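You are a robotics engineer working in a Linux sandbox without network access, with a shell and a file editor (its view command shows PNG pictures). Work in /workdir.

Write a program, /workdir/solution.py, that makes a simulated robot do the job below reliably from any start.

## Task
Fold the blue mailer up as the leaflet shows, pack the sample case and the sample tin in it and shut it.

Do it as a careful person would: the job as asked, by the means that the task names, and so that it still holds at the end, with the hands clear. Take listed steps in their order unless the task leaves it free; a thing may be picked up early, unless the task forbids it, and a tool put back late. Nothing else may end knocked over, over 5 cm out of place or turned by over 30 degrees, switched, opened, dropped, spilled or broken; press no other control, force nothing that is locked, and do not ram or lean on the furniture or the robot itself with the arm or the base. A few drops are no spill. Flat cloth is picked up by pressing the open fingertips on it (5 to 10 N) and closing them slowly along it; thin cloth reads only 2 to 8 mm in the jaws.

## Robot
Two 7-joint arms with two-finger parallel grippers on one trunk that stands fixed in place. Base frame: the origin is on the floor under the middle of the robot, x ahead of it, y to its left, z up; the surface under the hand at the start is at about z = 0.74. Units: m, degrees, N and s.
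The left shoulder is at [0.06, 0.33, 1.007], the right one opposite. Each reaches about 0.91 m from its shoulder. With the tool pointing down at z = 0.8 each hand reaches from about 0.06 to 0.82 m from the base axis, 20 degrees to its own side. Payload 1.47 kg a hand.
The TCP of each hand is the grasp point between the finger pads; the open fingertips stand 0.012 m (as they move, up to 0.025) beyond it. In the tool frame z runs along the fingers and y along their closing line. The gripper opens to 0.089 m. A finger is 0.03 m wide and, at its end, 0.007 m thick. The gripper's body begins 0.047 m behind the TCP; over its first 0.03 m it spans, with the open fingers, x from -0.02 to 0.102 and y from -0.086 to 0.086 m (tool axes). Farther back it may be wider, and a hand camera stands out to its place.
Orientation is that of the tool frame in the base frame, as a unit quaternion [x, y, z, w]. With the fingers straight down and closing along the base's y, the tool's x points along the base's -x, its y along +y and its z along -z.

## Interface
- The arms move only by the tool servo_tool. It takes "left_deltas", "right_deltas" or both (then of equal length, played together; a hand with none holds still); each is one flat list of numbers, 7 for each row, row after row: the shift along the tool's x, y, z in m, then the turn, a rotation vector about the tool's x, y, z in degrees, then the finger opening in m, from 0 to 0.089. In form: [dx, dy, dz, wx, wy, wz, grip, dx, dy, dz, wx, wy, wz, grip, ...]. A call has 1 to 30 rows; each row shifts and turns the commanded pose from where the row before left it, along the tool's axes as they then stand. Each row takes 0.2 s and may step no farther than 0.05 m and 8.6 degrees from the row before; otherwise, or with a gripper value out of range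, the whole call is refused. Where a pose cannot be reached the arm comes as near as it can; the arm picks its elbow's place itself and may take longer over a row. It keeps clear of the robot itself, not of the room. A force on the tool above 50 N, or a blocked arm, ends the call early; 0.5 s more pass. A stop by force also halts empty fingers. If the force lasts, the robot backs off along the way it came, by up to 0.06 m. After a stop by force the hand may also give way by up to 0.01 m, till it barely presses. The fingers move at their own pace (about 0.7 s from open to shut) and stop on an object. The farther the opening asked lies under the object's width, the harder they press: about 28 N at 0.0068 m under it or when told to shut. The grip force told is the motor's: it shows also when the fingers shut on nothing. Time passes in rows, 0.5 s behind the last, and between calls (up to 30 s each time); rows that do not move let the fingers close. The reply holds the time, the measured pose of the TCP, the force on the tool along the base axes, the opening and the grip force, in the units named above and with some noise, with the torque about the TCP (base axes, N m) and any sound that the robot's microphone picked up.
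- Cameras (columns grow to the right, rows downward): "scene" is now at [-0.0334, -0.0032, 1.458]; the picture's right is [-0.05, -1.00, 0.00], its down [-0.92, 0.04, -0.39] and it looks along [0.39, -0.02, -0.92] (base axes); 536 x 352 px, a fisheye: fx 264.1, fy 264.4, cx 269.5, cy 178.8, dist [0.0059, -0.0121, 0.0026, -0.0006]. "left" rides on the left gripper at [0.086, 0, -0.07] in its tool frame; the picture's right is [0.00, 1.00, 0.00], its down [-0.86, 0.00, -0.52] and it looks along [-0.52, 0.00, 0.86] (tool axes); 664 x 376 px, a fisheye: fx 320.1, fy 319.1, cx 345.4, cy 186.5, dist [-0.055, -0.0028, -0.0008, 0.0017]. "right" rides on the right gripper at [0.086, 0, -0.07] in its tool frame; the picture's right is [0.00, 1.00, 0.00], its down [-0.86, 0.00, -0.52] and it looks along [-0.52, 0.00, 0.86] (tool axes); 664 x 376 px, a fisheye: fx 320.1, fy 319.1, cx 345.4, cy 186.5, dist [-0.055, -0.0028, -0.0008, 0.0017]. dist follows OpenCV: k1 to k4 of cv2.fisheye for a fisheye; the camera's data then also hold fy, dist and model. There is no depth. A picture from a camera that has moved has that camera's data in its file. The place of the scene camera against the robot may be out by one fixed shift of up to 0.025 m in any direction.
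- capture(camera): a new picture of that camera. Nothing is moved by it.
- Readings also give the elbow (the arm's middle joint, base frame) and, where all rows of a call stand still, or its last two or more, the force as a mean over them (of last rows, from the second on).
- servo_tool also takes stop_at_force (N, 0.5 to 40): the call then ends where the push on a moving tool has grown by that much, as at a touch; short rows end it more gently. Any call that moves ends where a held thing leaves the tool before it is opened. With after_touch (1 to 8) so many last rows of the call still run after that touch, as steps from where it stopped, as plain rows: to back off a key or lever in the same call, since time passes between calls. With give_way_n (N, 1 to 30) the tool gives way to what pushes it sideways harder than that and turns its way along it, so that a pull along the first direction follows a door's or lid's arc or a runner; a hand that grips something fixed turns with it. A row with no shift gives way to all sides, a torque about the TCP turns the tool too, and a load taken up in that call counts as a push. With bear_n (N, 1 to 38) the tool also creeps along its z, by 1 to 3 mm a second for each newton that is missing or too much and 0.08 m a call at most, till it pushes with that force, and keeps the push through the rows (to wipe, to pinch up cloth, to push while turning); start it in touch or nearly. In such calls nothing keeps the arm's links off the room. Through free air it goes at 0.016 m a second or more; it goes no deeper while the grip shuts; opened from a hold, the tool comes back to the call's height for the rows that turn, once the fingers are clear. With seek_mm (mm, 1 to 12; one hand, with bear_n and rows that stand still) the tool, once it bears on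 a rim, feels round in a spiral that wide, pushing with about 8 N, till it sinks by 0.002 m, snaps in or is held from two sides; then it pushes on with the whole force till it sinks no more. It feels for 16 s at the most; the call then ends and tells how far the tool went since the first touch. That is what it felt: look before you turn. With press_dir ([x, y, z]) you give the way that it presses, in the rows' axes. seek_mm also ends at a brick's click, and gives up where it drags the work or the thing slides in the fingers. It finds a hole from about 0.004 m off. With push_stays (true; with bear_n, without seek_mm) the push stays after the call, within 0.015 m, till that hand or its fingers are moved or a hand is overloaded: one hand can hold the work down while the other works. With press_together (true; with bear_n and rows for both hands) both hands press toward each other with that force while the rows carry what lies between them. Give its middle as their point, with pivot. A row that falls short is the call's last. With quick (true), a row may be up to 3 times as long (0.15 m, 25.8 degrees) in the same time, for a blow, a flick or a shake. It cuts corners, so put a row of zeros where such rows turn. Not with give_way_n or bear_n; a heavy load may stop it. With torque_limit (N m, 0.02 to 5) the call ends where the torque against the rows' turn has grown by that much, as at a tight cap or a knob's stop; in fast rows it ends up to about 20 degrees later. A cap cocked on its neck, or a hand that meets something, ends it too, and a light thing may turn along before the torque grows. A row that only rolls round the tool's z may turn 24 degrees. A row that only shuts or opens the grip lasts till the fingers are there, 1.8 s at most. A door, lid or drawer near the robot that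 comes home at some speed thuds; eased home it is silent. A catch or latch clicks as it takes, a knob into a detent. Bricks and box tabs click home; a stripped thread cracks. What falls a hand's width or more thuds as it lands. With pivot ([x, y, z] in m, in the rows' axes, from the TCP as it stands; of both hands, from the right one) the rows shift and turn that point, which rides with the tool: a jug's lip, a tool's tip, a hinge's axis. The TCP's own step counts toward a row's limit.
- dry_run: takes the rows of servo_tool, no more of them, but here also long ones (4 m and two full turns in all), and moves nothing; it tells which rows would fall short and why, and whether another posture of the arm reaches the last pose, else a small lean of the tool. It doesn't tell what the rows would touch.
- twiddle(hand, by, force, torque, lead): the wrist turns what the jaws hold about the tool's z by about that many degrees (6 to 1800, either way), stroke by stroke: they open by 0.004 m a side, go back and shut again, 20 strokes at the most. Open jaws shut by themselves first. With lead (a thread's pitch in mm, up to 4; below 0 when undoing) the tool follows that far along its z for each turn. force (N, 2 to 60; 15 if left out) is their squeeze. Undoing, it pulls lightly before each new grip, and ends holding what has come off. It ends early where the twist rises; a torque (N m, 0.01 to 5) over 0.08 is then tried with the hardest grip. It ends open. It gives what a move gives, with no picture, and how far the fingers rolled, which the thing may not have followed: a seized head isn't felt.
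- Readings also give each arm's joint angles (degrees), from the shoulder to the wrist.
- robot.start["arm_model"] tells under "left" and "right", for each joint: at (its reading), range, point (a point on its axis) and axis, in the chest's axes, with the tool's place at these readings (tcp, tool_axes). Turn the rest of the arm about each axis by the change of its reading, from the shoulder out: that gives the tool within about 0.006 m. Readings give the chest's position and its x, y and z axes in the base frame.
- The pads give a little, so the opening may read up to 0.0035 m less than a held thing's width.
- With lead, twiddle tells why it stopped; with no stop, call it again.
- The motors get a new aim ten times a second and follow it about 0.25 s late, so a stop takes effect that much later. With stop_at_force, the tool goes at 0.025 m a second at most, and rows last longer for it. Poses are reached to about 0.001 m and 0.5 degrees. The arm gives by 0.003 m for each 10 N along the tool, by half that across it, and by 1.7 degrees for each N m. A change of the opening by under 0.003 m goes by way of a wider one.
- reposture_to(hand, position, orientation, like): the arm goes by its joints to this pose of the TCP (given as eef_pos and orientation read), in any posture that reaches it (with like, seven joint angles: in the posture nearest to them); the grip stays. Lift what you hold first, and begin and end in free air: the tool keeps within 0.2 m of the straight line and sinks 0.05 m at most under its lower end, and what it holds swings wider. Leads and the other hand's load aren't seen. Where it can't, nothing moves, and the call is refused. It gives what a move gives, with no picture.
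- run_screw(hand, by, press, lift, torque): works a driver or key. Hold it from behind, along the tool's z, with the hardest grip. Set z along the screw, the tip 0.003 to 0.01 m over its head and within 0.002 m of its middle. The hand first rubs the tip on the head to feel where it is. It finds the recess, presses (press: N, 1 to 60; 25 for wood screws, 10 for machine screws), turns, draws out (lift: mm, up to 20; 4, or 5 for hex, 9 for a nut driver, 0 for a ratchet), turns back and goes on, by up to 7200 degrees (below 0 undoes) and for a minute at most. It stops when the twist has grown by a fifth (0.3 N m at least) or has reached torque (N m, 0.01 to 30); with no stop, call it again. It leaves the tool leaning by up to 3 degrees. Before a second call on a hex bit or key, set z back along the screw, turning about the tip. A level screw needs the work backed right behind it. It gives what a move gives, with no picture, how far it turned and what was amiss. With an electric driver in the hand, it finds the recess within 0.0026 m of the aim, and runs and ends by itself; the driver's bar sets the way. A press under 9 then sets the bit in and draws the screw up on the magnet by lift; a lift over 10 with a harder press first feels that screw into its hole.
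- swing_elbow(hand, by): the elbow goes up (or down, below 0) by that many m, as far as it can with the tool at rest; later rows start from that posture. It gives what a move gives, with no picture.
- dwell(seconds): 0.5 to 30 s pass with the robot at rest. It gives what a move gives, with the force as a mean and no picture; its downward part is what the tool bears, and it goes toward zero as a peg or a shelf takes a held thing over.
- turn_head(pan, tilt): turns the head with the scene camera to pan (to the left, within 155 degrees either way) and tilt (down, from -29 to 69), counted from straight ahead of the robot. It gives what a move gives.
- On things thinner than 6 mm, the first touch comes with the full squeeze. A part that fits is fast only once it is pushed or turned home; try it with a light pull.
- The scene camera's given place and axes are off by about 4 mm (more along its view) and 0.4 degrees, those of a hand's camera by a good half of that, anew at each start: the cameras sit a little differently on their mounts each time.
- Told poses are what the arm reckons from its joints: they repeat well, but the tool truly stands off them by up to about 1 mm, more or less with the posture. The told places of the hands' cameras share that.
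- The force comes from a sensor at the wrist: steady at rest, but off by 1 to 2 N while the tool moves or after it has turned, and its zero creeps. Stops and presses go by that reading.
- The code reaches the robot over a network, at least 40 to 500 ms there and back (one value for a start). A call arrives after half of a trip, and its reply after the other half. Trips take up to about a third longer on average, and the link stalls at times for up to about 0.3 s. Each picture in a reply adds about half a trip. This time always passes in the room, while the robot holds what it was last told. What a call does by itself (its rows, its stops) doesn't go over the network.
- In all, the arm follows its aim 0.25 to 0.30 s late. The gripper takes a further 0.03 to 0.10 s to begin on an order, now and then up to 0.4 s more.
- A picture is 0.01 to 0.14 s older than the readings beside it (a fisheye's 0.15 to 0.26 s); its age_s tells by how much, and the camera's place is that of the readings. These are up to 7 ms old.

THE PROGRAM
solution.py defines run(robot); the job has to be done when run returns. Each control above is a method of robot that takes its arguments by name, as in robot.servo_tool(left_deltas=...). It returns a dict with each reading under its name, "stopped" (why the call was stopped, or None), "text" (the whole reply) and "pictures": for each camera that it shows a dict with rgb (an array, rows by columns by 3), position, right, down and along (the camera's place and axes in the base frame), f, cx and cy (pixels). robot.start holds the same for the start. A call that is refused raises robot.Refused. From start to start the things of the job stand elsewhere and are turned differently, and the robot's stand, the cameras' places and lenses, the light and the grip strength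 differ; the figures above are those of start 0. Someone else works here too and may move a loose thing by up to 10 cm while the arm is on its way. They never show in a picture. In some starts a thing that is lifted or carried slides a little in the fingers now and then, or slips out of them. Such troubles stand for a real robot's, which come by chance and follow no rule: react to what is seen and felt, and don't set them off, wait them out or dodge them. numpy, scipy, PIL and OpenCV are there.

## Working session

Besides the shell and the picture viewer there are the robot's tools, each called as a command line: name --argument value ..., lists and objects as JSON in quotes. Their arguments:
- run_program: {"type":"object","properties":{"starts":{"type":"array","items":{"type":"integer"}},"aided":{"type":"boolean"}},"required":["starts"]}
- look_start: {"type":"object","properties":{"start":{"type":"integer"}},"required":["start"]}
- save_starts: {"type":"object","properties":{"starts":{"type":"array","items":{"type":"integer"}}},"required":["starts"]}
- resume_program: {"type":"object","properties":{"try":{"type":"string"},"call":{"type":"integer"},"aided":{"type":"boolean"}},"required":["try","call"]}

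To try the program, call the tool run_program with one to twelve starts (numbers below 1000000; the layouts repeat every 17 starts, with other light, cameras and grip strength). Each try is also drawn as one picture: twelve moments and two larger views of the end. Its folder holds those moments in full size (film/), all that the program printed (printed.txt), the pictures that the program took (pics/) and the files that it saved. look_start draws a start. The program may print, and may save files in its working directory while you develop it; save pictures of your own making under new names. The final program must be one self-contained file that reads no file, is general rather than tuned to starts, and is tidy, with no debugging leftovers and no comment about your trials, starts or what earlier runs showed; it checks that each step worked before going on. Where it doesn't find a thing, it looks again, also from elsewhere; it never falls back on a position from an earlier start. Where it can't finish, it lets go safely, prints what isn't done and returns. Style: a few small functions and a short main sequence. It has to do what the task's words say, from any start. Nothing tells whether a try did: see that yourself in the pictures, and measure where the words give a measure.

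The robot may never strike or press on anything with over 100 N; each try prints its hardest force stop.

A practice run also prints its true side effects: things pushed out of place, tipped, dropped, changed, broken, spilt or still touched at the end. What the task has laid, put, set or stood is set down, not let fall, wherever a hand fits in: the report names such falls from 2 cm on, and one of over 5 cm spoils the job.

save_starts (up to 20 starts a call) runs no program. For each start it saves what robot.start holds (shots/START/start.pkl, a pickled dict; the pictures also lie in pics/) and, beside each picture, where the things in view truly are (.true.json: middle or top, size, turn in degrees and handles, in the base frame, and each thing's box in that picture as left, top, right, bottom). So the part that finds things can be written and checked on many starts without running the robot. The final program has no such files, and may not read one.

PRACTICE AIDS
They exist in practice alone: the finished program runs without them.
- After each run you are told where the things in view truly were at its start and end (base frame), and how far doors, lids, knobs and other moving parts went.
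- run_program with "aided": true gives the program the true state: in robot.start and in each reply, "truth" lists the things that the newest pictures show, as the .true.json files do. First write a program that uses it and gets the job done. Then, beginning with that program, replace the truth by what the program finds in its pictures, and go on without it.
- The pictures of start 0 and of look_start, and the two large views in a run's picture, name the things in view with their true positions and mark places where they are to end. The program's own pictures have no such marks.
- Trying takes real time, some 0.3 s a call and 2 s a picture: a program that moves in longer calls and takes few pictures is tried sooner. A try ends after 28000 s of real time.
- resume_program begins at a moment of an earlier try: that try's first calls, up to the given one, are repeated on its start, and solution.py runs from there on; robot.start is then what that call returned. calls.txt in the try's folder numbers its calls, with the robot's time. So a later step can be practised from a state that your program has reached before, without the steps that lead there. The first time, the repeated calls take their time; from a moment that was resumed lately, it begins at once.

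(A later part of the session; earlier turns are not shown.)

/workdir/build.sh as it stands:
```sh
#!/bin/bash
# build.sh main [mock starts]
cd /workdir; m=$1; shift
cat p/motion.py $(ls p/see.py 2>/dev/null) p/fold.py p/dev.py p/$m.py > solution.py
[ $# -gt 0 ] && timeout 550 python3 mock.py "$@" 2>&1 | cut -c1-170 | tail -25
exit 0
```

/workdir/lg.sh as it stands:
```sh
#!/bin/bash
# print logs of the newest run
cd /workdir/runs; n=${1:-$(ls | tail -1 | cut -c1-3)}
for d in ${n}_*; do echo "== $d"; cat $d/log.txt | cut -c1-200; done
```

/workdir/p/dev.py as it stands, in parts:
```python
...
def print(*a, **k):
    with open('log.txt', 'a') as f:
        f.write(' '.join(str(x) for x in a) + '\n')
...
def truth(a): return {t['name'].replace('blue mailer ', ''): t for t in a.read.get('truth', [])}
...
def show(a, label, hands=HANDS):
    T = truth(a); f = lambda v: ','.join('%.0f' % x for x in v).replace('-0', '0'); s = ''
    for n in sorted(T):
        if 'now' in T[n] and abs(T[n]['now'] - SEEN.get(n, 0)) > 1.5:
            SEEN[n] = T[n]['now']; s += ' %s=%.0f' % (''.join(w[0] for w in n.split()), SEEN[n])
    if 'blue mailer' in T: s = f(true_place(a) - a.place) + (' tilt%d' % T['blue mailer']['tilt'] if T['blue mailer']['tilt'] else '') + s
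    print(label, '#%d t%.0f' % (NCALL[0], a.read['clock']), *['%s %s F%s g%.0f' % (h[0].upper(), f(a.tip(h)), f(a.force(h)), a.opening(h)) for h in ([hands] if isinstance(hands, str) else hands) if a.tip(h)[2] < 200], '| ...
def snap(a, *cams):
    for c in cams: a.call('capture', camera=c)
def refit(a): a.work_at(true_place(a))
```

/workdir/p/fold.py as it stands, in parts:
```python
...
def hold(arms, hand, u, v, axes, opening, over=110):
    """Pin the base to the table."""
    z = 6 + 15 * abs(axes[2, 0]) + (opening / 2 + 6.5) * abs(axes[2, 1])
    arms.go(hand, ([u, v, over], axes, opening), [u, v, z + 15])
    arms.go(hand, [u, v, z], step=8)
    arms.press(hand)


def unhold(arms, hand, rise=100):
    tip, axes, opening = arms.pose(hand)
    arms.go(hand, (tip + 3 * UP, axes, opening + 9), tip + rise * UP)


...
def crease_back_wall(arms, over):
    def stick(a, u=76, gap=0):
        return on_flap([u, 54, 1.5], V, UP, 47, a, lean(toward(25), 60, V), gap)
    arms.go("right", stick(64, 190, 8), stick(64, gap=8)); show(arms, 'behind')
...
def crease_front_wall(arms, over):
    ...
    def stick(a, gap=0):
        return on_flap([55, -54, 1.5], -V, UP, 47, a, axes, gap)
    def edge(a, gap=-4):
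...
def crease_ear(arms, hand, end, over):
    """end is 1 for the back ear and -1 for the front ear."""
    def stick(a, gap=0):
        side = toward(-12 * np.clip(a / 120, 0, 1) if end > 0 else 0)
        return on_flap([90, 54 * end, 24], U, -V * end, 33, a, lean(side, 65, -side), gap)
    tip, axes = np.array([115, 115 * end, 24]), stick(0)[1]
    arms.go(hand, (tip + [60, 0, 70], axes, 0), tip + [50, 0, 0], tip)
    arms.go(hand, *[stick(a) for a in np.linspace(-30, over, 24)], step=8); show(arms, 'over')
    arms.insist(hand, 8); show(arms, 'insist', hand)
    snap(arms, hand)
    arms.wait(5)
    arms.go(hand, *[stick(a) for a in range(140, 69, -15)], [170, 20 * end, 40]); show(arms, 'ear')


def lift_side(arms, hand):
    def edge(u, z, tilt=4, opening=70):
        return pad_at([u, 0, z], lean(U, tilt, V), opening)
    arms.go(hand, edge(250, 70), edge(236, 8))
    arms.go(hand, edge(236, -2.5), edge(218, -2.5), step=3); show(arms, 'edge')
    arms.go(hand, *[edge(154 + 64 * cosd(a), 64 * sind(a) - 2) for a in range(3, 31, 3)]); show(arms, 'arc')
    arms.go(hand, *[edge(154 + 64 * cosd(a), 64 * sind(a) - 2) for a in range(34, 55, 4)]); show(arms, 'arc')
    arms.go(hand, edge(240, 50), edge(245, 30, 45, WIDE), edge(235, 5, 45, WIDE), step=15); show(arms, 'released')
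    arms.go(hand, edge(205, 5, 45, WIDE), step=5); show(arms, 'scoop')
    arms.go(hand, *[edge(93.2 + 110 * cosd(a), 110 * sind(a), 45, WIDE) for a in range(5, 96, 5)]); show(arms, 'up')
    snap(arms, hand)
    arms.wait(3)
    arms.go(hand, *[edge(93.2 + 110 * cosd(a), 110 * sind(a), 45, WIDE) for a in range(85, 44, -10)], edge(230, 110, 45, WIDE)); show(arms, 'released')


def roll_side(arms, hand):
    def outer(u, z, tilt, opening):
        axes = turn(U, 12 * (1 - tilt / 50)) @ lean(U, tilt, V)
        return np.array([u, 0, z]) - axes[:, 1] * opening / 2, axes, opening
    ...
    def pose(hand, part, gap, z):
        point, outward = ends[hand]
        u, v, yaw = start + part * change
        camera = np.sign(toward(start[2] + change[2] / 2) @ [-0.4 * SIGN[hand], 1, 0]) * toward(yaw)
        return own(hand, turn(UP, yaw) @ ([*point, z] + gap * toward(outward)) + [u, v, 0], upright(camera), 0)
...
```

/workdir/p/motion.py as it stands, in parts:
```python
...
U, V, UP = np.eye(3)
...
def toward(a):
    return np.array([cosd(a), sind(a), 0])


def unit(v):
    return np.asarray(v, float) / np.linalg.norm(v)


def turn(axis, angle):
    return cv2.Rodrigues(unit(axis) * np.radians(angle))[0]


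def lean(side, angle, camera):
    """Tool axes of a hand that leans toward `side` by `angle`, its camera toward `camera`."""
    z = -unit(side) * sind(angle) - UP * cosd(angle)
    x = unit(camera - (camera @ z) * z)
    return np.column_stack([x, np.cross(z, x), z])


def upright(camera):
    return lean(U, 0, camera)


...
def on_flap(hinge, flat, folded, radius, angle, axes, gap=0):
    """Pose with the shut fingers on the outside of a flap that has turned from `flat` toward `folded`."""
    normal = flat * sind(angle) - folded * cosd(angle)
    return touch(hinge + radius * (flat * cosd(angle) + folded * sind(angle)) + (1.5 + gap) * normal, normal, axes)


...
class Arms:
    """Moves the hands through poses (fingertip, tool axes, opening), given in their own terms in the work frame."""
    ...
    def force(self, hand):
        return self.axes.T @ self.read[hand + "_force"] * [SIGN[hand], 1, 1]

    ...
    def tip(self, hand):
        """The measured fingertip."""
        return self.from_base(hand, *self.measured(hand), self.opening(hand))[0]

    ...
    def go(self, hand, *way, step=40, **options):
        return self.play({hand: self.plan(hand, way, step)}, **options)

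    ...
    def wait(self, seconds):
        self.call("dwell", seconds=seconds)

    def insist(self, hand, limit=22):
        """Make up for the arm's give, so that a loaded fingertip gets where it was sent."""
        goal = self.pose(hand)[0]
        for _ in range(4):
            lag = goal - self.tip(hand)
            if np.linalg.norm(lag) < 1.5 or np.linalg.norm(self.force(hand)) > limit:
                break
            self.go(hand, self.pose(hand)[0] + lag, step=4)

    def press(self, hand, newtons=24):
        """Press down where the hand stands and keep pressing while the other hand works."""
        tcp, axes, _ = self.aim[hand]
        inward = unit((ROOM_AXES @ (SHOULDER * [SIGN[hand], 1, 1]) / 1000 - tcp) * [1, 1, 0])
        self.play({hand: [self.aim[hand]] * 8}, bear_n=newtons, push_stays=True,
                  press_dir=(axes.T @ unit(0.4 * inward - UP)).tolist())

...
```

resume_program --try "017_start11" --call 45 --aided true

```text
start 11: the program ran to its end; ended at 200 s after 28 calls; force stops 0; side effects: sample mailer is still touched; picture: runs/018_start11/film.png
truly, at the start (base frame, m): blue mailer middle [0.451, -0.105, 0.741], turned -95.0 degrees; sample case middle [0.595, -0.343, 0.749], turned 97.0 degrees; blue mailer inside top [0.455, -0.105, 0.743], turned -95.0 degrees; sample tin middle [0.409, 0.274, 0.749], turned -132.0 degrees; blue mailer left inner wall middle [0.467, 0.088, 0.741], turned to 0.0 degrees (shut 90.0, open 0.0); blue mailer left wall top middle [0.464, 0.054, 0.741], turned to 0.0 degrees (shut 90.0, open 0.0); blue mailer left outer wall middle [0.461, 0.02, 0.741], turned to -0.0 degrees (shut 90.0, open 0.0); blue mailer right outer wall middle [0.441, -0.23, 0.741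], turned to -0.0 degrees (shut 90.0, open 0.0); blue mailer right front ear middle [0.358, -0.211, 0.741], turned to -0.0 degrees (shut 90.0, open 0.0); blue mailer left front ear middle [0.377, 0.015, 0.741], turned to -0.0 degrees (shut 90.0, open 0.0); blue mailer right wall top middle [0.438, -0.264, 0.741], turned to 0.0 degrees (shut 90.0, open 0.0); blue mailer right inner wall middle [0.435, -0.298, 0.741], turned to 0.0 degrees (shut 90.0, open 0.0); blue mailer left back ear middle [0.544, 0.001, 0.741], turned to 0.0 degrees (shut 90.0, open 0.0); blue mailer right back ear middle [0.526, -0.225, 0.741], turned to 0.0 degrees (shut 90.0, open 0.0); blue mailer front wall middle [0.366, -0.098, 0.741], turned to 0.0 degrees (shut 90.0, open 0.0); blue mailer back wall middle [0.537, -0.112, 0.741], turned to -0.0 degrees (shut 90.0, open 0.0)
truly, at the end (base frame, m): blue mailer middle [0.403, -0.003, 0.741], turned -92.0 degrees; sample case middle [0.595, -0.343, 0.749], turned 97.0 degrees; blue mailer inside top [0.407, -0.003, 0.743], turned -92.0 degrees; sample tin middle [0.409, 0.274, 0.749], turned -132.0 degrees; blue mailer left outer wall middle [0.407, 0.122, 0.742], turned to 0.1 degrees (shut 90.0, open 0.0); blue mailer left back ear middle [0.475, 0.109, 0.769], turned to -11.9 degrees (shut 90.0, open 0.0); blue mailer left front ear middle [0.336, 0.11, 0.769], turned to -28.1 degrees (shut 90.0, open 0.0); blue mailer front wall middle [0.344, -0.001, 0.772], turned to 79.7 degrees (shut 90.0, open 0.0); blue mailer right inner wall middle [0.399, -0.164, 0.813], turned to 21.7 degrees (shut 90.0, open 0.0); blue mailer back wall middle [0.467, -0.004, 0.772], turned to 72.7 degrees (shut 90.0, open 0.0); blue mailer left wall top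 middle [0.408, 0.157, 0.742], turned to -0.0 degrees (shut 90.0, open 0.0); blue mailer right wall top middle [0.399, -0.147, 0.784], turned to 1.4 degrees (shut 90.0, open 0.0); blue mailer left inner wall middle [0.409, 0.191, 0.742], turned to -0.0 degrees (shut 90.0, open 0.0); blue mailer left lid wing middle [0.511, 0.099, 0.844], turned to 14.8 degrees (shut 90.0, open 0.0); blue mailer lid middle [0.512, -0.006, 0.84], turned to -26.1 degrees (shut 90.0, open 0.0); blue mailer right lid wing middle [0.504, -0.11, 0.845], turned to 18.6 degrees (shut 90.0, open 0.0)
truly, parts that move: blue mailer left inner wall turns from 90 (shut) to 0 (open) degrees: 0 at the start, 0 to 0 on the way, -0 at the end; blue mailer left wall top turns from 90 (shut) to 0 (open) degrees: 0 at the start, 0 to 0 on the way, -0 at the end; blue mailer left outer wall turns from 90 (shut) to 0 (open) degrees: -0 at the start, -0 to 0.9 on the way, 0.1 at the end; blue mailer right outer wall turns from 90 (shut) to 0 (open) degrees: -0 at the start, -0.1 to 75.4 on the way, 75.3 at the end; blue mailer right front ear turns from 90 (shut) to 0 (open) degrees: -0 at the start, -54.5 to 144.8 on the way, 85.7 at the end; blue mailer left front ear turns from 90 (shut) to 0 (open) degrees: -0 at the start, -54.5 to 0.1 on the way, -28.1 at the end; blue mailer right wall top turns from 90 (shut) to 0 (open) degrees: 0 at the start, -0.2 to 13.6 on the way, 1.4 at the end; blue mailer right inner wall turns from 90 (shut) to 0 (open) degrees: 0 at the start, 0 to 49.4 on the way, 21.7 at the end
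```

```bash
cd /workdir && ./lg.sh
```

```text
== 018_start11
over #7 t147 L 66,0,3 F2,-3,28 g10 R 64,-29,24 F1,0,0 g0 | 0,1,0 bw=79 fw=81 lbe=-12 lfe=-28 llw=15 rbe=-10 rfe=145
insist #7 t147 R 64,-29,24 F1,0,0 g0 | 0,1,0
ear #10 t155 L 66,0,3 F2,-2,28 g10 R 169,-20,40 F0,0,0 g0 | 0,1,0 rfe=84
over #12 t163 L 66,0,3 F3,-2,27 g11 R 62,30,24 F1,-1,0 g0 | 0,1,0 bw=76 rbe=143 rlw=19
insist #13 t164 R 64,32,23 F1,-1,0 g0 | 0,1,0 bw=73
ear #16 t172 L 66,0,3 F2,-2,28 g10 R 169,19,40 F0,0,0 g0 | 0,1,0 rbe=82
edge #18 t179 L 66,0,3 F1,-2,27 g10 R 188,1,2 F10,0,8 g73 | 0,0,0
arc #19 t182 L 66,0,3 F2,-2,27 g11 R 179,0,33 F11,0,3 g72 | 0,0,0 riw=15 rwt=14
arc #20 t184 L 66,0,3 F2,-2,27 g11 R 159,1,55 F7,-2,8 g72 | -1,0,0 riw=49 rwt=8
released #21 t187 L 66,0,3 F2,-2,27 g11 R 203,0,36 F0,0,0 g89 | -1,0,0 riw=20 rwt=-0
scoop #22 t189 L 66,0,3 F2,-2,27 g11 R 173,0,36 F1,0,-1 g89 | -1,0,0
up #23 t193 L 66,0,3 F2,-1,27 g11 R 52,-1,142 F1,-1,1 g89 | -1,0,0 rbe=84 riw=39 row=75 rwt=9
released #26 t200 L 66,0,3 F2,-2,27 g11 R 197,0,142 F0,0,0 g89 | 0,-1,0 l=-26 riw=22 rwt=1
end #28 t200 L 66,0,3 F2,-2,27 g11 R 198,1,142 F0,0,0 g89 | 0,0,0
```

```bash
cd /workdir && ls runs/018_start11/pics/*.png | tr '\n' ' '; cat mont.py; python3 mont.py v/a.png 2 1 0 $(ls runs/018_start11/pics/*right.png | tail -4)
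```

```text
runs/018_start11/pics/064_scene.png runs/018_start11/pics/073_right.png runs/018_start11/pics/081_right.png runs/018_start11/pics/094_right.png runs/018_start11/pics/097_scene.png runs/018_start11/pics/098_right.png import sys,glob
from PIL import Image, ImageDraw
# usage: mont.py out cols scale rot files...
out,cols,scale,rot=sys.argv[1],int(sys.argv[2]),float(sys.argv[3]),int(sys.argv[4])
fs=sys.argv[5:]
ims=[]
for f in fs:
    i=Image.open(f).convert('RGB')
    if rot and 'scene' not in f: i=i.rotate(rot)
    i=i.resize((int(i.width*scale),int(i.height*scale)),Image.LANCZOS)
    ImageDraw.Draw(i).text((3,3),f.split('/')[-1],fill=(255,255,0))
    ims.append(i)
W=max(i.width for i in ims);H=max(i.height for i in ims)
m=Image.new('RGB',(W*cols,H*((len(ims)+cols-1)//cols)))
for k,i in enumerate(ims): m.paste(i,((k%cols)*W,(k//cols)*H))
m.save(out)
```

View /workdir/v/a.png

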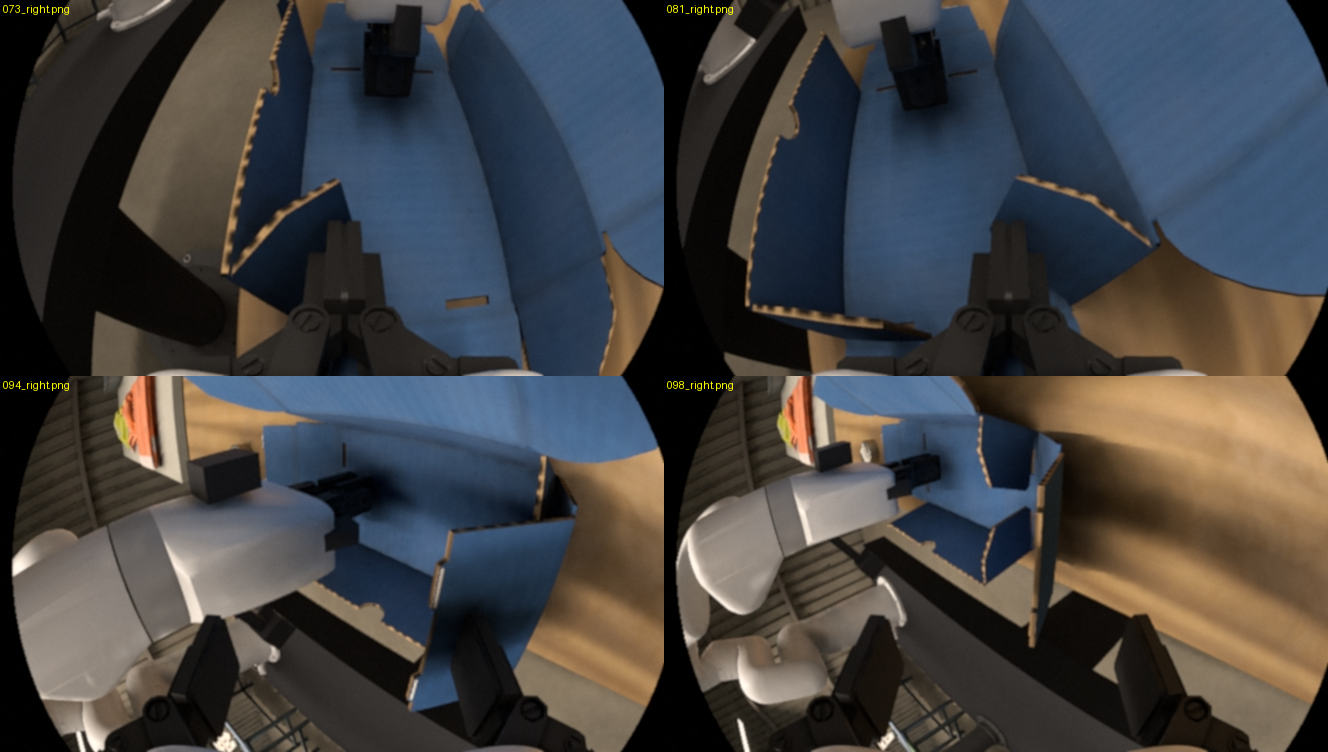

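```bash
cd /workdir && cat > p/m2.py <<'E'
def look_from(arms, hand, cam, at, up=UP):
    al = unit(np.array(at, float) - cam); y = unit(np.cross(al, up)); dn = np.cross(al, y)
    axes = np.column_stack([-.52 * al - .854 * dn, y, .854 * al - .52 * dn]); axes = Rot.from_matrix(axes).as_matrix()
    return (cam - axes @ [86, 0, -94], axes, 0)
def run(robot):
    arms = Arms(robot); snap(arms, 'scene'); refit(arms); show(arms, 'start')
    arms.go('right', look_from(arms, 'right', [170, -130, 170], [95, 0, 30])); snap(arms, 'right'); show(arms, 'look')
    arms.go('right', look_from(arms, 'right', [290, 20, 140], [95, 10, 30])); snap(arms, 'right'); show(arms, 'look')
    roll_side(arms, 'right')
    arms.go('right', look_from(arms, 'right', [150, 0, 210], [85, 0, 30])); snap(arms, 'right'); show(arms, 'look')
E
./build.sh m2
```

```text
(no output)
```

resume_program --try "018_start11" --call 73 --aided true

```text
start 11: the program ran to its end; ended at 238 s after 27 calls; force stops 0; side effects: sample mailer is still touched; picture: runs/019_start11/film.png
truly, at the start (base frame, m): blue mailer middle [0.451, -0.105, 0.741], turned -95.0 degrees; sample case middle [0.595, -0.343, 0.749], turned 97.0 degrees; blue mailer inside top [0.455, -0.105, 0.743], turned -95.0 degrees; sample tin middle [0.409, 0.274, 0.749], turned -132.0 degrees; blue mailer left inner wall middle [0.467, 0.088, 0.741], turned to 0.0 degrees (shut 90.0, open 0.0); blue mailer left wall top middle [0.464, 0.054, 0.741], turned to 0.0 degrees (shut 90.0, open 0.0); blue mailer left outer wall middle [0.461, 0.02, 0.741], turned to -0.0 degrees (shut 90.0, open 0.0); blue mailer right outer wall middle [0.441, -0.23, 0.741], turned to -0.0 degrees (shut 90.0, open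 0.0); blue mailer right front ear middle [0.358, -0.211, 0.741], turned to -0.0 degrees (shut 90.0, open 0.0); blue mailer left front ear middle [0.377, 0.015, 0.741], turned to -0.0 degrees (shut 90.0, open 0.0); blue mailer right wall top middle [0.438, -0.264, 0.741], turned to 0.0 degrees (shut 90.0, open 0.0); blue mailer right inner wall middle [0.435, -0.298, 0.741], turned to 0.0 degrees (shut 90.0, open 0.0); blue mailer left back ear middle [0.544, 0.001, 0.741], turned to 0.0 degrees (shut 90.0, open 0.0); blue mailer right back ear middle [0.526, -0.225, 0.741], turned to 0.0 degrees (shut 90.0, open 0.0); blue mailer front wall middle [0.366, -0.098, 0.741], turned to 0.0 degrees (shut 90.0, open 0.0); blue mailer back wall middle [0.537, -0.112, 0.741], turned to -0.0 degrees (shut 90.0, open 0.0)
truly, at the end (base frame, m): blue mailer middle [0.417, 0.0, 0.741], turned -82.0 degrees; sample case middle [0.595, -0.343, 0.749], turned 97.0 degrees; blue mailer inside top [0.421, 0.0, 0.743], turned -82.0 degrees; sample tin middle [0.409, 0.274, 0.749], turned -132.0 degrees; blue mailer right inner wall middle [0.437, -0.132, 0.808], turned to 63.2 degrees (shut 90.0, open 0.0); blue mailer left outer wall middle [0.399, 0.123, 0.741], turned to 0.0 degrees (shut 90.0, open 0.0); blue mailer right wall top middle [0.439, -0.147, 0.779], turned to 26.5 degrees (shut 90.0, open 0.0); blue mailer left front ear middle [0.331, 0.099, 0.769], turned to -28.1 degrees (shut 90.0, open 0.0); blue mailer right front ear middle [0.395, -0.097, 0.775], turned to 84.2 degrees (shut 90.0, open 0.0); blue mailer left back ear middle [0.468, 0.121, 0.769], turned to -11.9 degrees (shut 90.0, open 0.0); blue mailer front wall middle [0.358, -0.009, 0.772], turned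 to 79.3 degrees (shut 90.0, open 0.0); blue mailer back wall middle [0.48, 0.009, 0.772], turned to 73.6 degrees (shut 90.0, open 0.0); blue mailer right outer wall middle [0.435, -0.119, 0.759], turned to 33.0 degrees (shut 90.0, open 0.0); blue mailer left wall top middle [0.394, 0.158, 0.742], turned to -0.0 degrees (shut 90.0, open 0.0); blue mailer right back ear middle [0.47, -0.087, 0.777], turned to 81.9 degrees (shut 90.0, open 0.0); blue mailer left inner wall middle [0.389, 0.192, 0.742], turned to -0.0 degrees (shut 90.0, open 0.0)
truly, parts that move: blue mailer left inner wall turns from 90 (shut) to 0 (open) degrees: 0 at the start, 0 to 0 on the way, -0 at the end; blue mailer left wall top turns from 90 (shut) to 0 (open) degrees: 0 at the start, 0 to 0 on the way, -0 at the end; blue mailer left outer wall turns from 90 (shut) to 0 (open) degrees: -0 at the start, -0 to 0.1 on the way, 0 at the end; blue mailer right outer wall turns from 90 (shut) to 0 (open) degrees: -0 at the start, -0.1 to 93.2 on the way, 33 at the end; blue mailer right front ear turns from 90 (shut) to 0 (open) degrees: -0 at the start, -28.2 to 144.8 on the way, 84.2 at the end; blue mailer left front ear turns from 90 (shut) to 0 (open) degrees: -0 at the start, -28.2 to -0 on the way, -28.1 at the end; blue mailer right wall top turns from 90 (shut) to 0 (open) degrees: 0 at the start, -0.2 to 54.2 on the way, 26.5 at the end; blue mailer right inner wall turns from 90 (shut) to 0 (open) degrees: 0 at the start, 0 to 115.2 on the way, 63.2 at the end
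```

```bash
cd /workdir && ./lg.sh; tail -3 runs/018_start11/calls.txt
```

```text
== 019_start11
start #1 t200 L 66,0,2 F2,-2,27 g10 R 198,1,142 F0,0,0 g89 | 0,0,0 bw=73 fw=80 lbe=-12 lfe=-28 llw=15 l=-26 riw=22 rlw=19
look #3 t203 L 66,0,2 F2,-2,27 g10 R 153,-45,90 F0,0,0 g24 | 0,0,0 rfe=84 row=44 rwt=2
   ! stopped in row 13 (right hand): the held thing left the tool; the commanded pose is now the measured one
look #7 t210 L 66,2,3 F1,1,26 g10 R 193,15,57 F1,-2,6 g0 | -3,14,10 row=37
start #8 t215 L 66,2,3 F2,1,26 g11 R 166,0,69 F0,0,0 g0 | -3,14,10 rbe=82 row=42
roll #9 t217 R 136,0,79 F1,0,-1 g0 | -3,14,10 row=61
roll #10 t218 R 107,0,76 F1,0,0 g30 | -3,14,10 rbe=88 rfe=88 riw=26 row=85 rwt=4
roll #11 t220 R 89,0,69 F2,0,1 g50 | -3,14,10 rbe=98 rfe=103 riw=41 row=92 rwt=11
roll #13 t221 R 83,-1,64 F2,0,2 g50 | -3,14,10 rbe=100 rfe=108 riw=49 rwt=24
roll #14 t222 R 76,-2,59 F0,0,2 g50 | -3,14,10 rfe=105 rwt=42
roll #15 t223 R 73,-1,54 F1,-1,2 g50 | -3,14,10 rbe=95 rfe=91 riw=56 row=90 rwt=52
roll #17 t224 R 72,0,49 F2,-2,0 g50 | -3,14,10 rbe=98 rfe=96 riw=63 rwt=54
roll #18 t226 R 73,0,34 F1,2,2 g48 | -3,14,10 rfe=99 riw=81 rwt=52
roll #19 t227 R 76,1,24 F3,1,8 g42 | -3,14,10 rbe=97 riw=98 rwt=47
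roll #20 t228 R 81,0,23 F-1,1,6 g32 | -3,14,10 rbe=91 rfe=90 riw=111 rwt=44
roll #21 t229 R 84,-2,23 F-6,-1,4 g29 | -2,13,9 rbe=89 riw=115
roll #22 t230 R 84,-1,23 F-7,-2,7 g28 | -2,13,9
open #24 t232 L 65,2,3 F1,1,25 g11 R 86,-1,24 F-7,-3,6 g41 | -2,13,9 riw=110 rwt=42
up #25 t234 L 65,2,3 F1,1,24 g10 R 91,0,99 F0,0,0 g39 | -2,13,9 rbe=82 rfe=84 riw=64 row=52 rwt=27
look #27 t238 L 65,2,3 F1,1,24 g10 R 131,0,83 F0,0,0 g0 | -2,14,10 row=33
71 199.9 s servo_tool
72 200.0 s capture
73 200.1 s capture
```

```bash
cd /workdir && cat > p/m2.py <<'E'
def ang(a, n): return truth(a).get(n, {}).get('now')
def run(robot):
    arms = Arms(robot); snap(arms, 'scene'); refit(arms); show(arms, 'start')
    ax = lean(U, 20, U)
    def out(a): return on_flap([70, -54, 1.5], -V, UP, 50, a, ax)
    def ins(a): return on_flap([70, -54, 1.5], V, UP, 50, 180 - a, ax)
    F = 'front wall'
    def test(f, a, back, secs):
        arms.go('right', f(a), step=4); r = [ang(arms, F)]; fs = [arms.force('right')[1]]
        for s in secs: arms.wait(s); r.append(ang(arms, F)); fs.append(arms.force('right')[1])
        arms.go('right', f(back), step=6); print(f.__name__, a, r, np.array(fs), '->', ang(arms, F), np.round(arms.force('right')[1], 1))
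    arms.go('right', (ins(110)[0] + 50 * UP, ax, 0), ins(110)); snap(arms, 'right')
    test(ins, 85, 105, [5]); test(ins, 80, 105, [.5, 2, 5]); test(ins, 74, 105, [.5, 2, 5])
    arms.go('right', ins(105)[0] + 40 * UP, out(55)[0] + 50 * UP, out(55))
    test(out, 92, 65, [.5, 2, 8]); test(out, 100, 65, [.5, 2, 8]); test(out, 115, 65, [.5, 2, 8]); test(out, 135, 65, [.5, 2, 8, 20])
    test(out, 152, 65, [.5, 2, 8, 20]); show(arms, 'end')
    arms.wait(20); print(ang(arms, F), ang(arms, 'back wall'))
E
./build.sh m2 11
```

```text
mock ok 11 46 calls 187 s
```

resume_program --try "017_start11" --call 44 --aided true

```text
start 11: the program ran to its end; ended at 319 s after 45 calls; force stops 0; side effects: sample mailer is still touched; picture: runs/020_start11/film.png
truly, at the start (base frame, m): blue mailer middle [0.451, -0.105, 0.741], turned -95.0 degrees; sample case middle [0.595, -0.343, 0.749], turned 97.0 degrees; blue mailer inside top [0.455, -0.105, 0.743], turned -95.0 degrees; sample tin middle [0.409, 0.274, 0.749], turned -132.0 degrees; blue mailer left inner wall middle [0.467, 0.088, 0.741], turned to 0.0 degrees (shut 90.0, open 0.0); blue mailer left wall top middle [0.464, 0.054, 0.741], turned to 0.0 degrees (shut 90.0, open 0.0); blue mailer left outer wall middle [0.461, 0.02, 0.741], turned to -0.0 degrees (shut 90.0, open 0.0); blue mailer right outer wall middle [0.441, -0.23, 0.741], turned to -0.0 degrees (shut 90.0, open 0.0); blue mailer right front ear middle [0.358, -0.211, 0.741], turned to -0.0 degrees (shut 90.0, open 0.0); blue mailer left front ear middle [0.377, 0.015, 0.741], turned to -0.0 degrees (shut 90.0, open 0.0); blue mailer right wall top middle [0.438, -0.264, 0.741], turned to 0.0 degrees (shut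 90.0, open 0.0); blue mailer right inner wall middle [0.435, -0.298, 0.741], turned to 0.0 degrees (shut 90.0, open 0.0); blue mailer left back ear middle [0.544, 0.001, 0.741], turned to 0.0 degrees (shut 90.0, open 0.0); blue mailer right back ear middle [0.526, -0.225, 0.741], turned to 0.0 degrees (shut 90.0, open 0.0); blue mailer front wall middle [0.366, -0.098, 0.741], turned to 0.0 degrees (shut 90.0, open 0.0); blue mailer back wall middle [0.537, -0.112, 0.741], turned to -0.0 degrees (shut 90.0, open 0.0)
truly, at the end (base frame, m): blue mailer middle [0.407, -0.005, 0.741], turned -91.0 degrees; sample case middle [0.595, -0.343, 0.749], turned 97.0 degrees; blue mailer inside top [0.411, -0.005, 0.743], turned -91.0 degrees; sample tin middle [0.409, 0.274, 0.749], turned -132.0 degrees; blue mailer right front ear middle [0.339, -0.115, 0.772], turned to -28.6 degrees (shut 90.0, open 0.0); blue mailer back wall middle [0.467, -0.007, 0.773], turned to 79.7 degrees (shut 90.0, open 0.0); blue mailer left back ear middle [0.474, 0.107, 0.77], turned to -11.9 degrees (shut 90.0, open 0.0); blue mailer left outer wall middle [0.41, 0.12, 0.742], turned to 0.1 degrees (shut 90.0, open 0.0); blue mailer front wall middle [0.353, -0.004, 0.773], turned to 89.9 degrees (shut 90.0, open 0.0); blue mailer left front ear middle [0.344, 0.107, 0.772], turned to -28.6 degrees (shut 90.0, open 0.0); blue mailer left wall top middle [0.411, 0.155, 0.742], turned to -0.0 degrees (shut 90.0, open 0.0); blue mailer lid middle [0.504, -0.007, 0.846], turned to -26.4 degrees (shut 90.0, open 0.0); blue mailer right outer wall middle [0.405, -0.13, 0.742], turned to 0.6 degrees (shut 90.0, open 0.0); blue mailer left lid wing middle [0.501, 0.097, 0.849], turned to 14.8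 degrees (shut 90.0, open 0.0); blue mailer right wall top middle [0.404, -0.165, 0.742], turned to -0.1 degrees (shut 90.0, open 0.0); blue mailer left inner wall middle [0.411, 0.189, 0.742], turned to -0.0 degrees (shut 90.0, open 0.0)
truly, parts that move: blue mailer left inner wall turns from 90 (shut) to 0 (open) degrees: 0 at the start, 0 to 0 on the way, -0 at the end; blue mailer left wall top turns from 90 (shut) to 0 (open) degrees: 0 at the start, 0 to 0 on the way, -0 at the end; blue mailer left outer wall turns from 90 (shut) to 0 (open) degrees: -0 at the start, -0 to 0.9 on the way, 0.1 at the end; blue mailer right outer wall turns from 90 (shut) to 0 (open) degrees: -0 at the start, -0 to 0.7 on the way, 0.6 at the end; blue mailer right front ear turns from 90 (shut) to 0 (open) degrees: -0 at the start, -54.5 to -0 on the way, -28.6 at the end; blue mailer left front ear turns from 90 (shut) to 0 (open) degrees: -0 at the start, -54.5 to 0.1 on the way, -28.6 at the end; blue mailer right wall top turns from 90 (shut) to 0 (open) degrees: 0 at the start, -0.1 to 0 on the way, -0.1 at the end; blue mailer right inner wall turns from 90 (shut) to 0 (open) degrees: 0 at the start, 0 to 0 on the way, -0 at the end
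```

```bash
cd /workdir && ./lg.sh
```

```text
== 020_start11
start #1 t126 L 48,22,4 F2,-3,27 g52 R 68,-114,99 F0,0,-1 g0 | 0,0,0 bw=80 fw=90 lbe=-12 lfe=-28 llw=15 l=-26 rbe=-10 rfe=-28
ins 85 [84.7, 84.7] [ 0.3 -0.3] -> 84.7 -0.2
ins 80 [80.1, 80.1, 80.1, 80.1] [-0.3 -0.3 -0.3 -0.5] -> 80.1 -0.3
ins 74 [77.1, 77.1, 77.0, 77.0] [4.  3.6 3.2 2.8] -> 77.5 -0.1
out 92 [92.6, 92.5, 92.5, 92.5] [ 0.  -0.4 -0.5 -0.3] -> 89.9 -0.3
out 100 [99.6, 99.5, 99.4, 99.4] [-0.8 -0.3 -0.7 -0.7] -> 89.9 -0.1
out 115 [114.0, 113.9, 113.9, 113.8] [-1.3 -0.6 -0.5 -0.5] -> 89.9 0.2
out 135 [133.8, 133.6, 133.6, 133.5, 133.5] [-2.2 -1.1 -0.9 -0.9 -0.9] -> 89.9 -0.5
out 152 [147.1, 147.4, 147.4, 147.4, 147.4] [-6.2 -5.7 -5.5 -4.9 -3.9] -> 89.9 -0.2
end #44 t299 L 47,23,4 F3,0,25 g52 R 70,-92,38 F0,0,0 g0 | 2,2,1
89.9 79.7
```

```bash
cd /workdir
python3 - <<'E'
s=open('p/motion.py').read()
a=s.index('    def insist');b=s.index('    def press')
s=s[:a]+'''    def insist(self, hand, limit=26):
        """Make up for the arm's give, so that a loaded fingertip gets as low as it was sent."""
        goal = self.pose(hand)[0][2]
        for _ in range(4):
            lag = self.tip(hand)[2] - goal
            if lag < 1 or np.linalg.norm(self.force(hand)) > limit:
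                break
            self.go(hand, self.pose(hand)[0] - lag * UP, step=4)

'''+s[b:]
open('p/motion.py','w').write(s)
s=open('p/fold.py').read()
s=s.replace("V, UP, 47, a, lean(toward(25), 60, V), gap)","V, UP, np.interp(a, [115, 155], [48, 39]), a, lean(toward(25), 60, V), gap)")
s=s.replace("-V, UP, 47, a, axes, gap)","-V, UP, np.interp(a, [70, 115, 155], [47, 54, 47]), a, axes, gap)")
s=s.replace("""    arms.insist(hand, 8); show(arms, 'insist', hand)
    snap(arms, hand)
    arms.wait(5)
""","""    arms.wait(4)
""")
s=s.replace("turn(U, 12 * (1 - tilt / 50))","turn(U, 20 * (1 - tilt / 70))")
s=s.replace("def lift_side",'''def square_walls(arms, hand):
    for end in (-1, 1):
        def stick(u, a):
            return on_flap([u, 54 * end, 1.5], V * end, UP, 32, a, lean(toward(20 * end), 65, -toward(20 * end)))
        arms.go(hand, stick(150, 50), stick(70, 50), stick(70, 75), step=25)
        arms.go(hand, stick(70, 94), step=4); show(arms, 'nudge')
        arms.go(hand, stick(70, 60), stick(170, 60), step=25); show(arms, 'nudged')


def lift_side''')
open('p/fold.py','w').write(s)
E
cat > p/m2.py <<'E'
def run(robot):
    arms = Arms(robot); snap(arms, 'scene'); refit(arms); show(arms, 'start')
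    crease_back_wall(arms, 157)
    unhold(arms, 'left', 15); refit(arms); show(arms, 'RESUME')
    hold(arms, 'left', 45, 27, lean(-V, 8, -V), 50, 20); refit(arms)
    crease_front_wall(arms, 157)
    unhold(arms, 'left', 15); refit(arms); show(arms, 'RESUME')
    hold(arms, 'left', 66, 0, upright(-V), 10, 20); refit(arms)
    arms.go('right', ([200, -100, 120], lean(U, 30, V), 0))
    crease_ear(arms, 'right', -1, 160); crease_ear(arms, 'right', 1, 160); refit(arms)
    square_walls(arms, 'right')
    lift_side(arms, 'right'); refit(arms); show(arms, 'RESUME')
    roll_side(arms, 'right')
    snap(arms, 'scene', 'right'); show(arms, 'end')
E
./build.sh m2
```

```text
(no output)
```

resume_program --try "017_start11" --call 24 --aided true

```text
start 11: the program ran to its end; ended at 233 s after 70 calls; force stops 0; side effects: sample mailer is still touched; picture: runs/021_start11/film.png
truly, at the start (base frame, m): blue mailer middle [0.451, -0.105, 0.741], turned -95.0 degrees; sample case middle [0.595, -0.343, 0.749], turned 97.0 degrees; blue mailer inside top [0.455, -0.105, 0.743], turned -95.0 degrees; sample tin middle [0.409, 0.274, 0.749], turned -132.0 degrees; blue mailer left inner wall middle [0.467, 0.088, 0.741], turned to 0.0 degrees (shut 90.0, open 0.0); blue mailer left wall top middle [0.464, 0.054, 0.741], turned to 0.0 degrees (shut 90.0, open 0.0); blue mailer left outer wall middle [0.461, 0.02, 0.741], turned to -0.0 degrees (shut 90.0, open 0.0); blue mailer right outer wall middle [0.441, -0.23, 0.741], turned to -0.0 degrees (shut 90.0, open 0.0); blue mailer right front ear middle [0.358, -0.211, 0.741], turned to -0.0 degrees (shut 90.0, open 0.0); blue mailer left front ear middle [0.377, 0.015, 0.741],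 turned to -0.0 degrees (shut 90.0, open 0.0); blue mailer right wall top middle [0.438, -0.264, 0.741], turned to 0.0 degrees (shut 90.0, open 0.0); blue mailer right inner wall middle [0.435, -0.298, 0.741], turned to 0.0 degrees (shut 90.0, open 0.0); blue mailer left back ear middle [0.544, 0.001, 0.741], turned to 0.0 degrees (shut 90.0, open 0.0); blue mailer right back ear middle [0.526, -0.225, 0.741], turned to 0.0 degrees (shut 90.0, open 0.0); blue mailer front wall middle [0.366, -0.098, 0.741], turned to 0.0 degrees (shut 90.0, open 0.0); blue mailer back wall middle [0.537, -0.112, 0.741], turned to -0.0 degrees (shut 90.0, open 0.0)
truly, at the end (base frame, m): blue mailer middle [0.41, 0.006, 0.741], turned -88.0 degrees; sample case middle [0.595, -0.343, 0.749], turned 97.0 degrees; blue mailer inside top [0.414, 0.006, 0.743], turned -88.0 degrees; sample tin middle [0.409, 0.274, 0.749], turned -132.0 degrees; blue mailer right inner wall middle [0.414, -0.1, 0.812], turned to 65.8 degrees (shut 90.0, open 0.0); blue mailer left outer wall middle [0.406, 0.131, 0.742], turned to 0.2 degrees (shut 90.0, open 0.0); blue mailer right wall top middle [0.415, -0.127, 0.794], turned to 34.3 degrees (shut 90.0, open 0.0); blue mailer left front ear middle [0.339, 0.112, 0.772], turned to -35.8 degrees (shut 90.0, open 0.0); blue mailer front wall middle [0.357, 0.004, 0.773], turned to 91.3 degrees (shut 90.0, open 0.0); blue mailer left back ear middle [0.471, 0.121, 0.77], turned to -11.4 degrees (shut 90.0, open 0.0); blue mailer back wall middle [0.47, 0.008, 0.773], turned to 78.3 degrees (shut 90.0, open 0.0); blue mailer right front ear middle [0.384, -0.085, 0.771], turned to 89.9 degrees (shut 90.0, open 0.0); blue mailer right back ear middle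 [0.45, -0.087, 0.776], turned to 79.9 degrees (shut 90.0, open 0.0); blue mailer right outer wall middle [0.414, -0.107, 0.766], turned to 51.3 degrees (shut 90.0, open 0.0); blue mailer left wall top middle [0.404, 0.165, 0.742], turned to -0.0 degrees (shut 90.0, open 0.0); blue mailer right lid wing middle [0.509, -0.095, 0.848], turned to 15.1 degrees (shut 90.0, open 0.0)
truly, parts that move: blue mailer left inner wall turns from 90 (shut) to 0 (open) degrees: 0 at the start, 0 to 0 on the way, -0 at the end; blue mailer left wall top turns from 90 (shut) to 0 (open) degrees: 0 at the start, 0 to 0 on the way, -0 at the end; blue mailer left outer wall turns from 90 (shut) to 0 (open) degrees: -0 at the start, -0 to 0.9 on the way, 0.2 at the end; blue mailer right outer wall turns from 90 (shut) to 0 (open) degrees: -0 at the start, -0 to 90.5 on the way, 51.3 at the end; blue mailer right front ear turns from 90 (shut) to 0 (open) degrees: -0 at the start, -66.4 to 159.2 on the way, 89.9 at the end; blue mailer left front ear turns from 90 (shut) to 0 (open) degrees: -0 at the start, -66.4 to 0.1 on the way, -35.8 at the end; blue mailer right wall top turns from 90 (shut) to 0 (open) degrees: 0 at the start, -0.3 to 67.1 on the way, 34.3 at the end; blue mailer right inner wall turns from 90 (shut) to 0 (open) degrees: 0 at the start, 0 to 122 on the way, 65.8 at the end
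```

```bash
cd /workdir && ./lg.sh
```

```text
== 021_start11
start #1 t75 L 1,-27,7 F2,-1,26 g52 R 144,76,146 F0,-1,0 g72 | 0,0,0 bw=53 rlw=19
behind #2 t78 L 1,-27,7 F1,-1,26 g52 R 77,100,32 F0,0,-1 g0 | 0,0,0 bw=57
over #3 t82 L 1,-27,7 F2,-1,26 g52 R 77,28,35 F2,4,20 g0 | 0,0,0 bw=141 lbe=-10 llw=15 l=-42 rbe=-10
insist #4 t83 L 1,-27,7 F2,-1,25 g52 R 76,28,29 F2,3,29 g0 | 0,0,0 bw=146 lbe=-25 l=-49 rbe=-22
held #6 t89 L 1,-27,7 F2,-1,25 g52 R 76,28,29 F2,3,28 g0 | 0,0,0 lbe=-26
back wall #7 t92 L 1,-27,7 F3,-1,26 g52 R 200,91,42 F0,0,0 g0 | 0,0,0 bw=81 lbe=-12 l=-26 rbe=-9
RESUME #8 t93 L 5,-31,8 F0,-1,0 g60 R 201,93,42 F0,0,0 g0 | 0,0,0
under #12 t104 L 47,23,4 F4,-6,28 g52 R 55,-130,-33 F0,0,0 g0 | 0,0,0
touch #13 t106 L 48,23,4 F4,-4,27 g52 R 57,-115,-25 F3,-6,-1 g0 | 0,2,1 fw=3
lifted #14 t109 L 48,24,4 F4,-4,27 g52 R 56,-86,36 F1,-2,-3 g0 | 1,2,1 fw=62
over #15 t114 L 47,24,4 F3,-3,28 g52 R 54,-9,29 F4,-4,21 g0 | 1,3,1 fw=147 lfe=-26 rfe=-26
insist #17 t115 L 47,24,4 F3,-2,27 g52 R 54,-8,21 F2,0,20 g0 | 1,3,1 fw=157 lfe=-64 rfe=-64
held #19 t121 L 47,24,4 F3,-2,27 g52 R 54,-8,20 F1,0,19 g0 | 1,3,1 lfe=-66 rfe=-66
front wall #20 t124 L 47,24,4 F4,-3,27 g52 R 71,-110,99 F0,0,-1 g0 | 1,3,1 fw=93 lfe=-36 rfe=-36
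RESUME #21 t125 L 49,20,5 F-1,0,2 g59 R 69,-112,99 F0,0,0 g0 | 0,0,0 bw=79
over #27 t144 L 64,2,2 F4,-2,26 g11 R 64,-30,24 F2,1,0 g0 | 0,4,2 fw=80 rfe=159
ear #29 t151 L 64,2,2 F5,-3,28 g11 R 171,-21,40 F0,0,0 g0 | 0,4,2 rfe=92
over #31 t159 L 64,2,1 F4,-2,28 g11 R 63,32,24 F0,-1,0 g0 | 0,4,2 rbe=139
ear #33 t166 L 63,3,1 F4,-2,28 g11 R 170,20,40 F0,0,0 g0 | 0,4,2 bw=77 rbe=80
   ! stopped in row 6 (right hand): the arm was blocked (arm near the robot's body); the commanded pose is now the measured one
nudge #36 t174 L 65,2,2 F7,0,28 g11 R 78,-61,32 F19,-5,0 g0 | -3,1,0 fw=93 rfe=100
nudged #37 t176 L 65,2,2 F7,-1,28 g11 R 169,-87,19 F0,0,0 g0 | -3,1,0 rfe=92
nudge #39 t181 L 65,2,2 F6,-1,28 g11 R 70,65,34 F0,3,-2 g0 | -2,1,0 bw=93 rlw=21
nudged #40 t183 L 65,2,2 F6,0,28 g11 R 170,88,19 F0,0,0 g0 | -2,1,0 bw=81 rlw=15
edge #42 t191 L 64,2,2 F6,0,28 g11 R 186,1,2 F5,0,5 g72 | -2,1,0
arc #43 t194 L 64,2,2 F5,0,27 g11 R 178,1,33 F7,0,1 g72 | -2,1,0 riw=14 rwt=14
arc #44 t196 L 64,2,2 F6,0,27 g11 R 160,1,54 F5,0,3 g72 | -2,1,0 riw=39
released #45 t199 L 64,2,2 F6,0,27 g11 R 204,1,36 F0,0,-1 g89 | -2,1,0 riw=14 rwt=0
scoop #46 t201 L 64,2,2 F6,0,27 g11 R 174,1,37 F1,0,0 g89 | -2,1,0 rwt=2
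up #47 t206 L 64,2,2 F5,0,28 g11 R 53,0,142 F1,0,1 g89 | -2,1,0 bw=78 rbe=86 riw=28 row=79 rwt=10
released #50 t212 L 64,1,2 F5,0,26 g11 R 199,1,142 F0,0,0 g89 | -1,1,0 l=-27 riw=16 rwt=3
RESUME #50 t212 L 63,0,2 F5,0,26 g11 R 200,-1,142 F0,0,0 g89 | 0,0,0
start #51 t214 L 63,0,2 F5,0,27 g11 R 165,1,70 F0,0,0 g0 | 0,0,0 rbe=80 row=43
roll #52 t216 R 136,0,80 F1,0,-1 g0 | 0,0,0 row=60
roll #53 t217 R 106,-1,77 F1,0,1 g30 | 0,0,0 bw=76 rbe=88 riw=18 row=86 rwt=5
roll #54 t219 R 88,-1,70 F3,0,2 g50 | 0,0,0 rbe=90 riw=36 row=90 rwt=18
roll #56 t220 R 82,-2,65 F2,0,2 g50 | 0,0,0 riw=38 rwt=39
roll #57 t221 R 76,-2,60 F1,-1,2 g50 | 0,0,0 rbe=95 rwt=58
roll #58 t222 R 73,-1,55 F0,0,2 g50 | 0,0,0 riw=42 rwt=67
roll #60 t223 R 70,0,50 F0,-1,2 g50 | 0,0,0 riw=52
roll #61 t225 R 71,0,36 F0,0,1 g49 | 0,0,0 rbe=93 riw=69 rwt=64
roll #62 t226 R 75,0,23 F0,-1,2 g40 | 0,0,0 riw=88 rwt=60
roll #63 t227 R 83,0,22 F-2,1,0 g24 | 0,0,0 rbe=89 riw=106 rwt=56
roll #64 t228 R 88,0,22 F-4,2,-1 g15 | 0,0,0 rfe=90 riw=116
roll #65 t229 R 90,0,21 F-1,-2,0 g10 | 0,0,0 riw=122
open #67 t231 L 62,0,1 F4,-1,27 g12 R 91,1,22 F-1,0,0 g40 | 0,0,0 bw=78 riw=115 rwt=46
up #68 t233 L 62,0,1 F4,0,28 g12 R 91,0,100 F0,0,0 g40 | 0,0,0 rbe=80 riw=66 row=51 rwt=34
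end #70 t233 L 62,0,1 F4,0,28 g12 R 91,0,100 F0,0,0 g40 | 0,0,0
```

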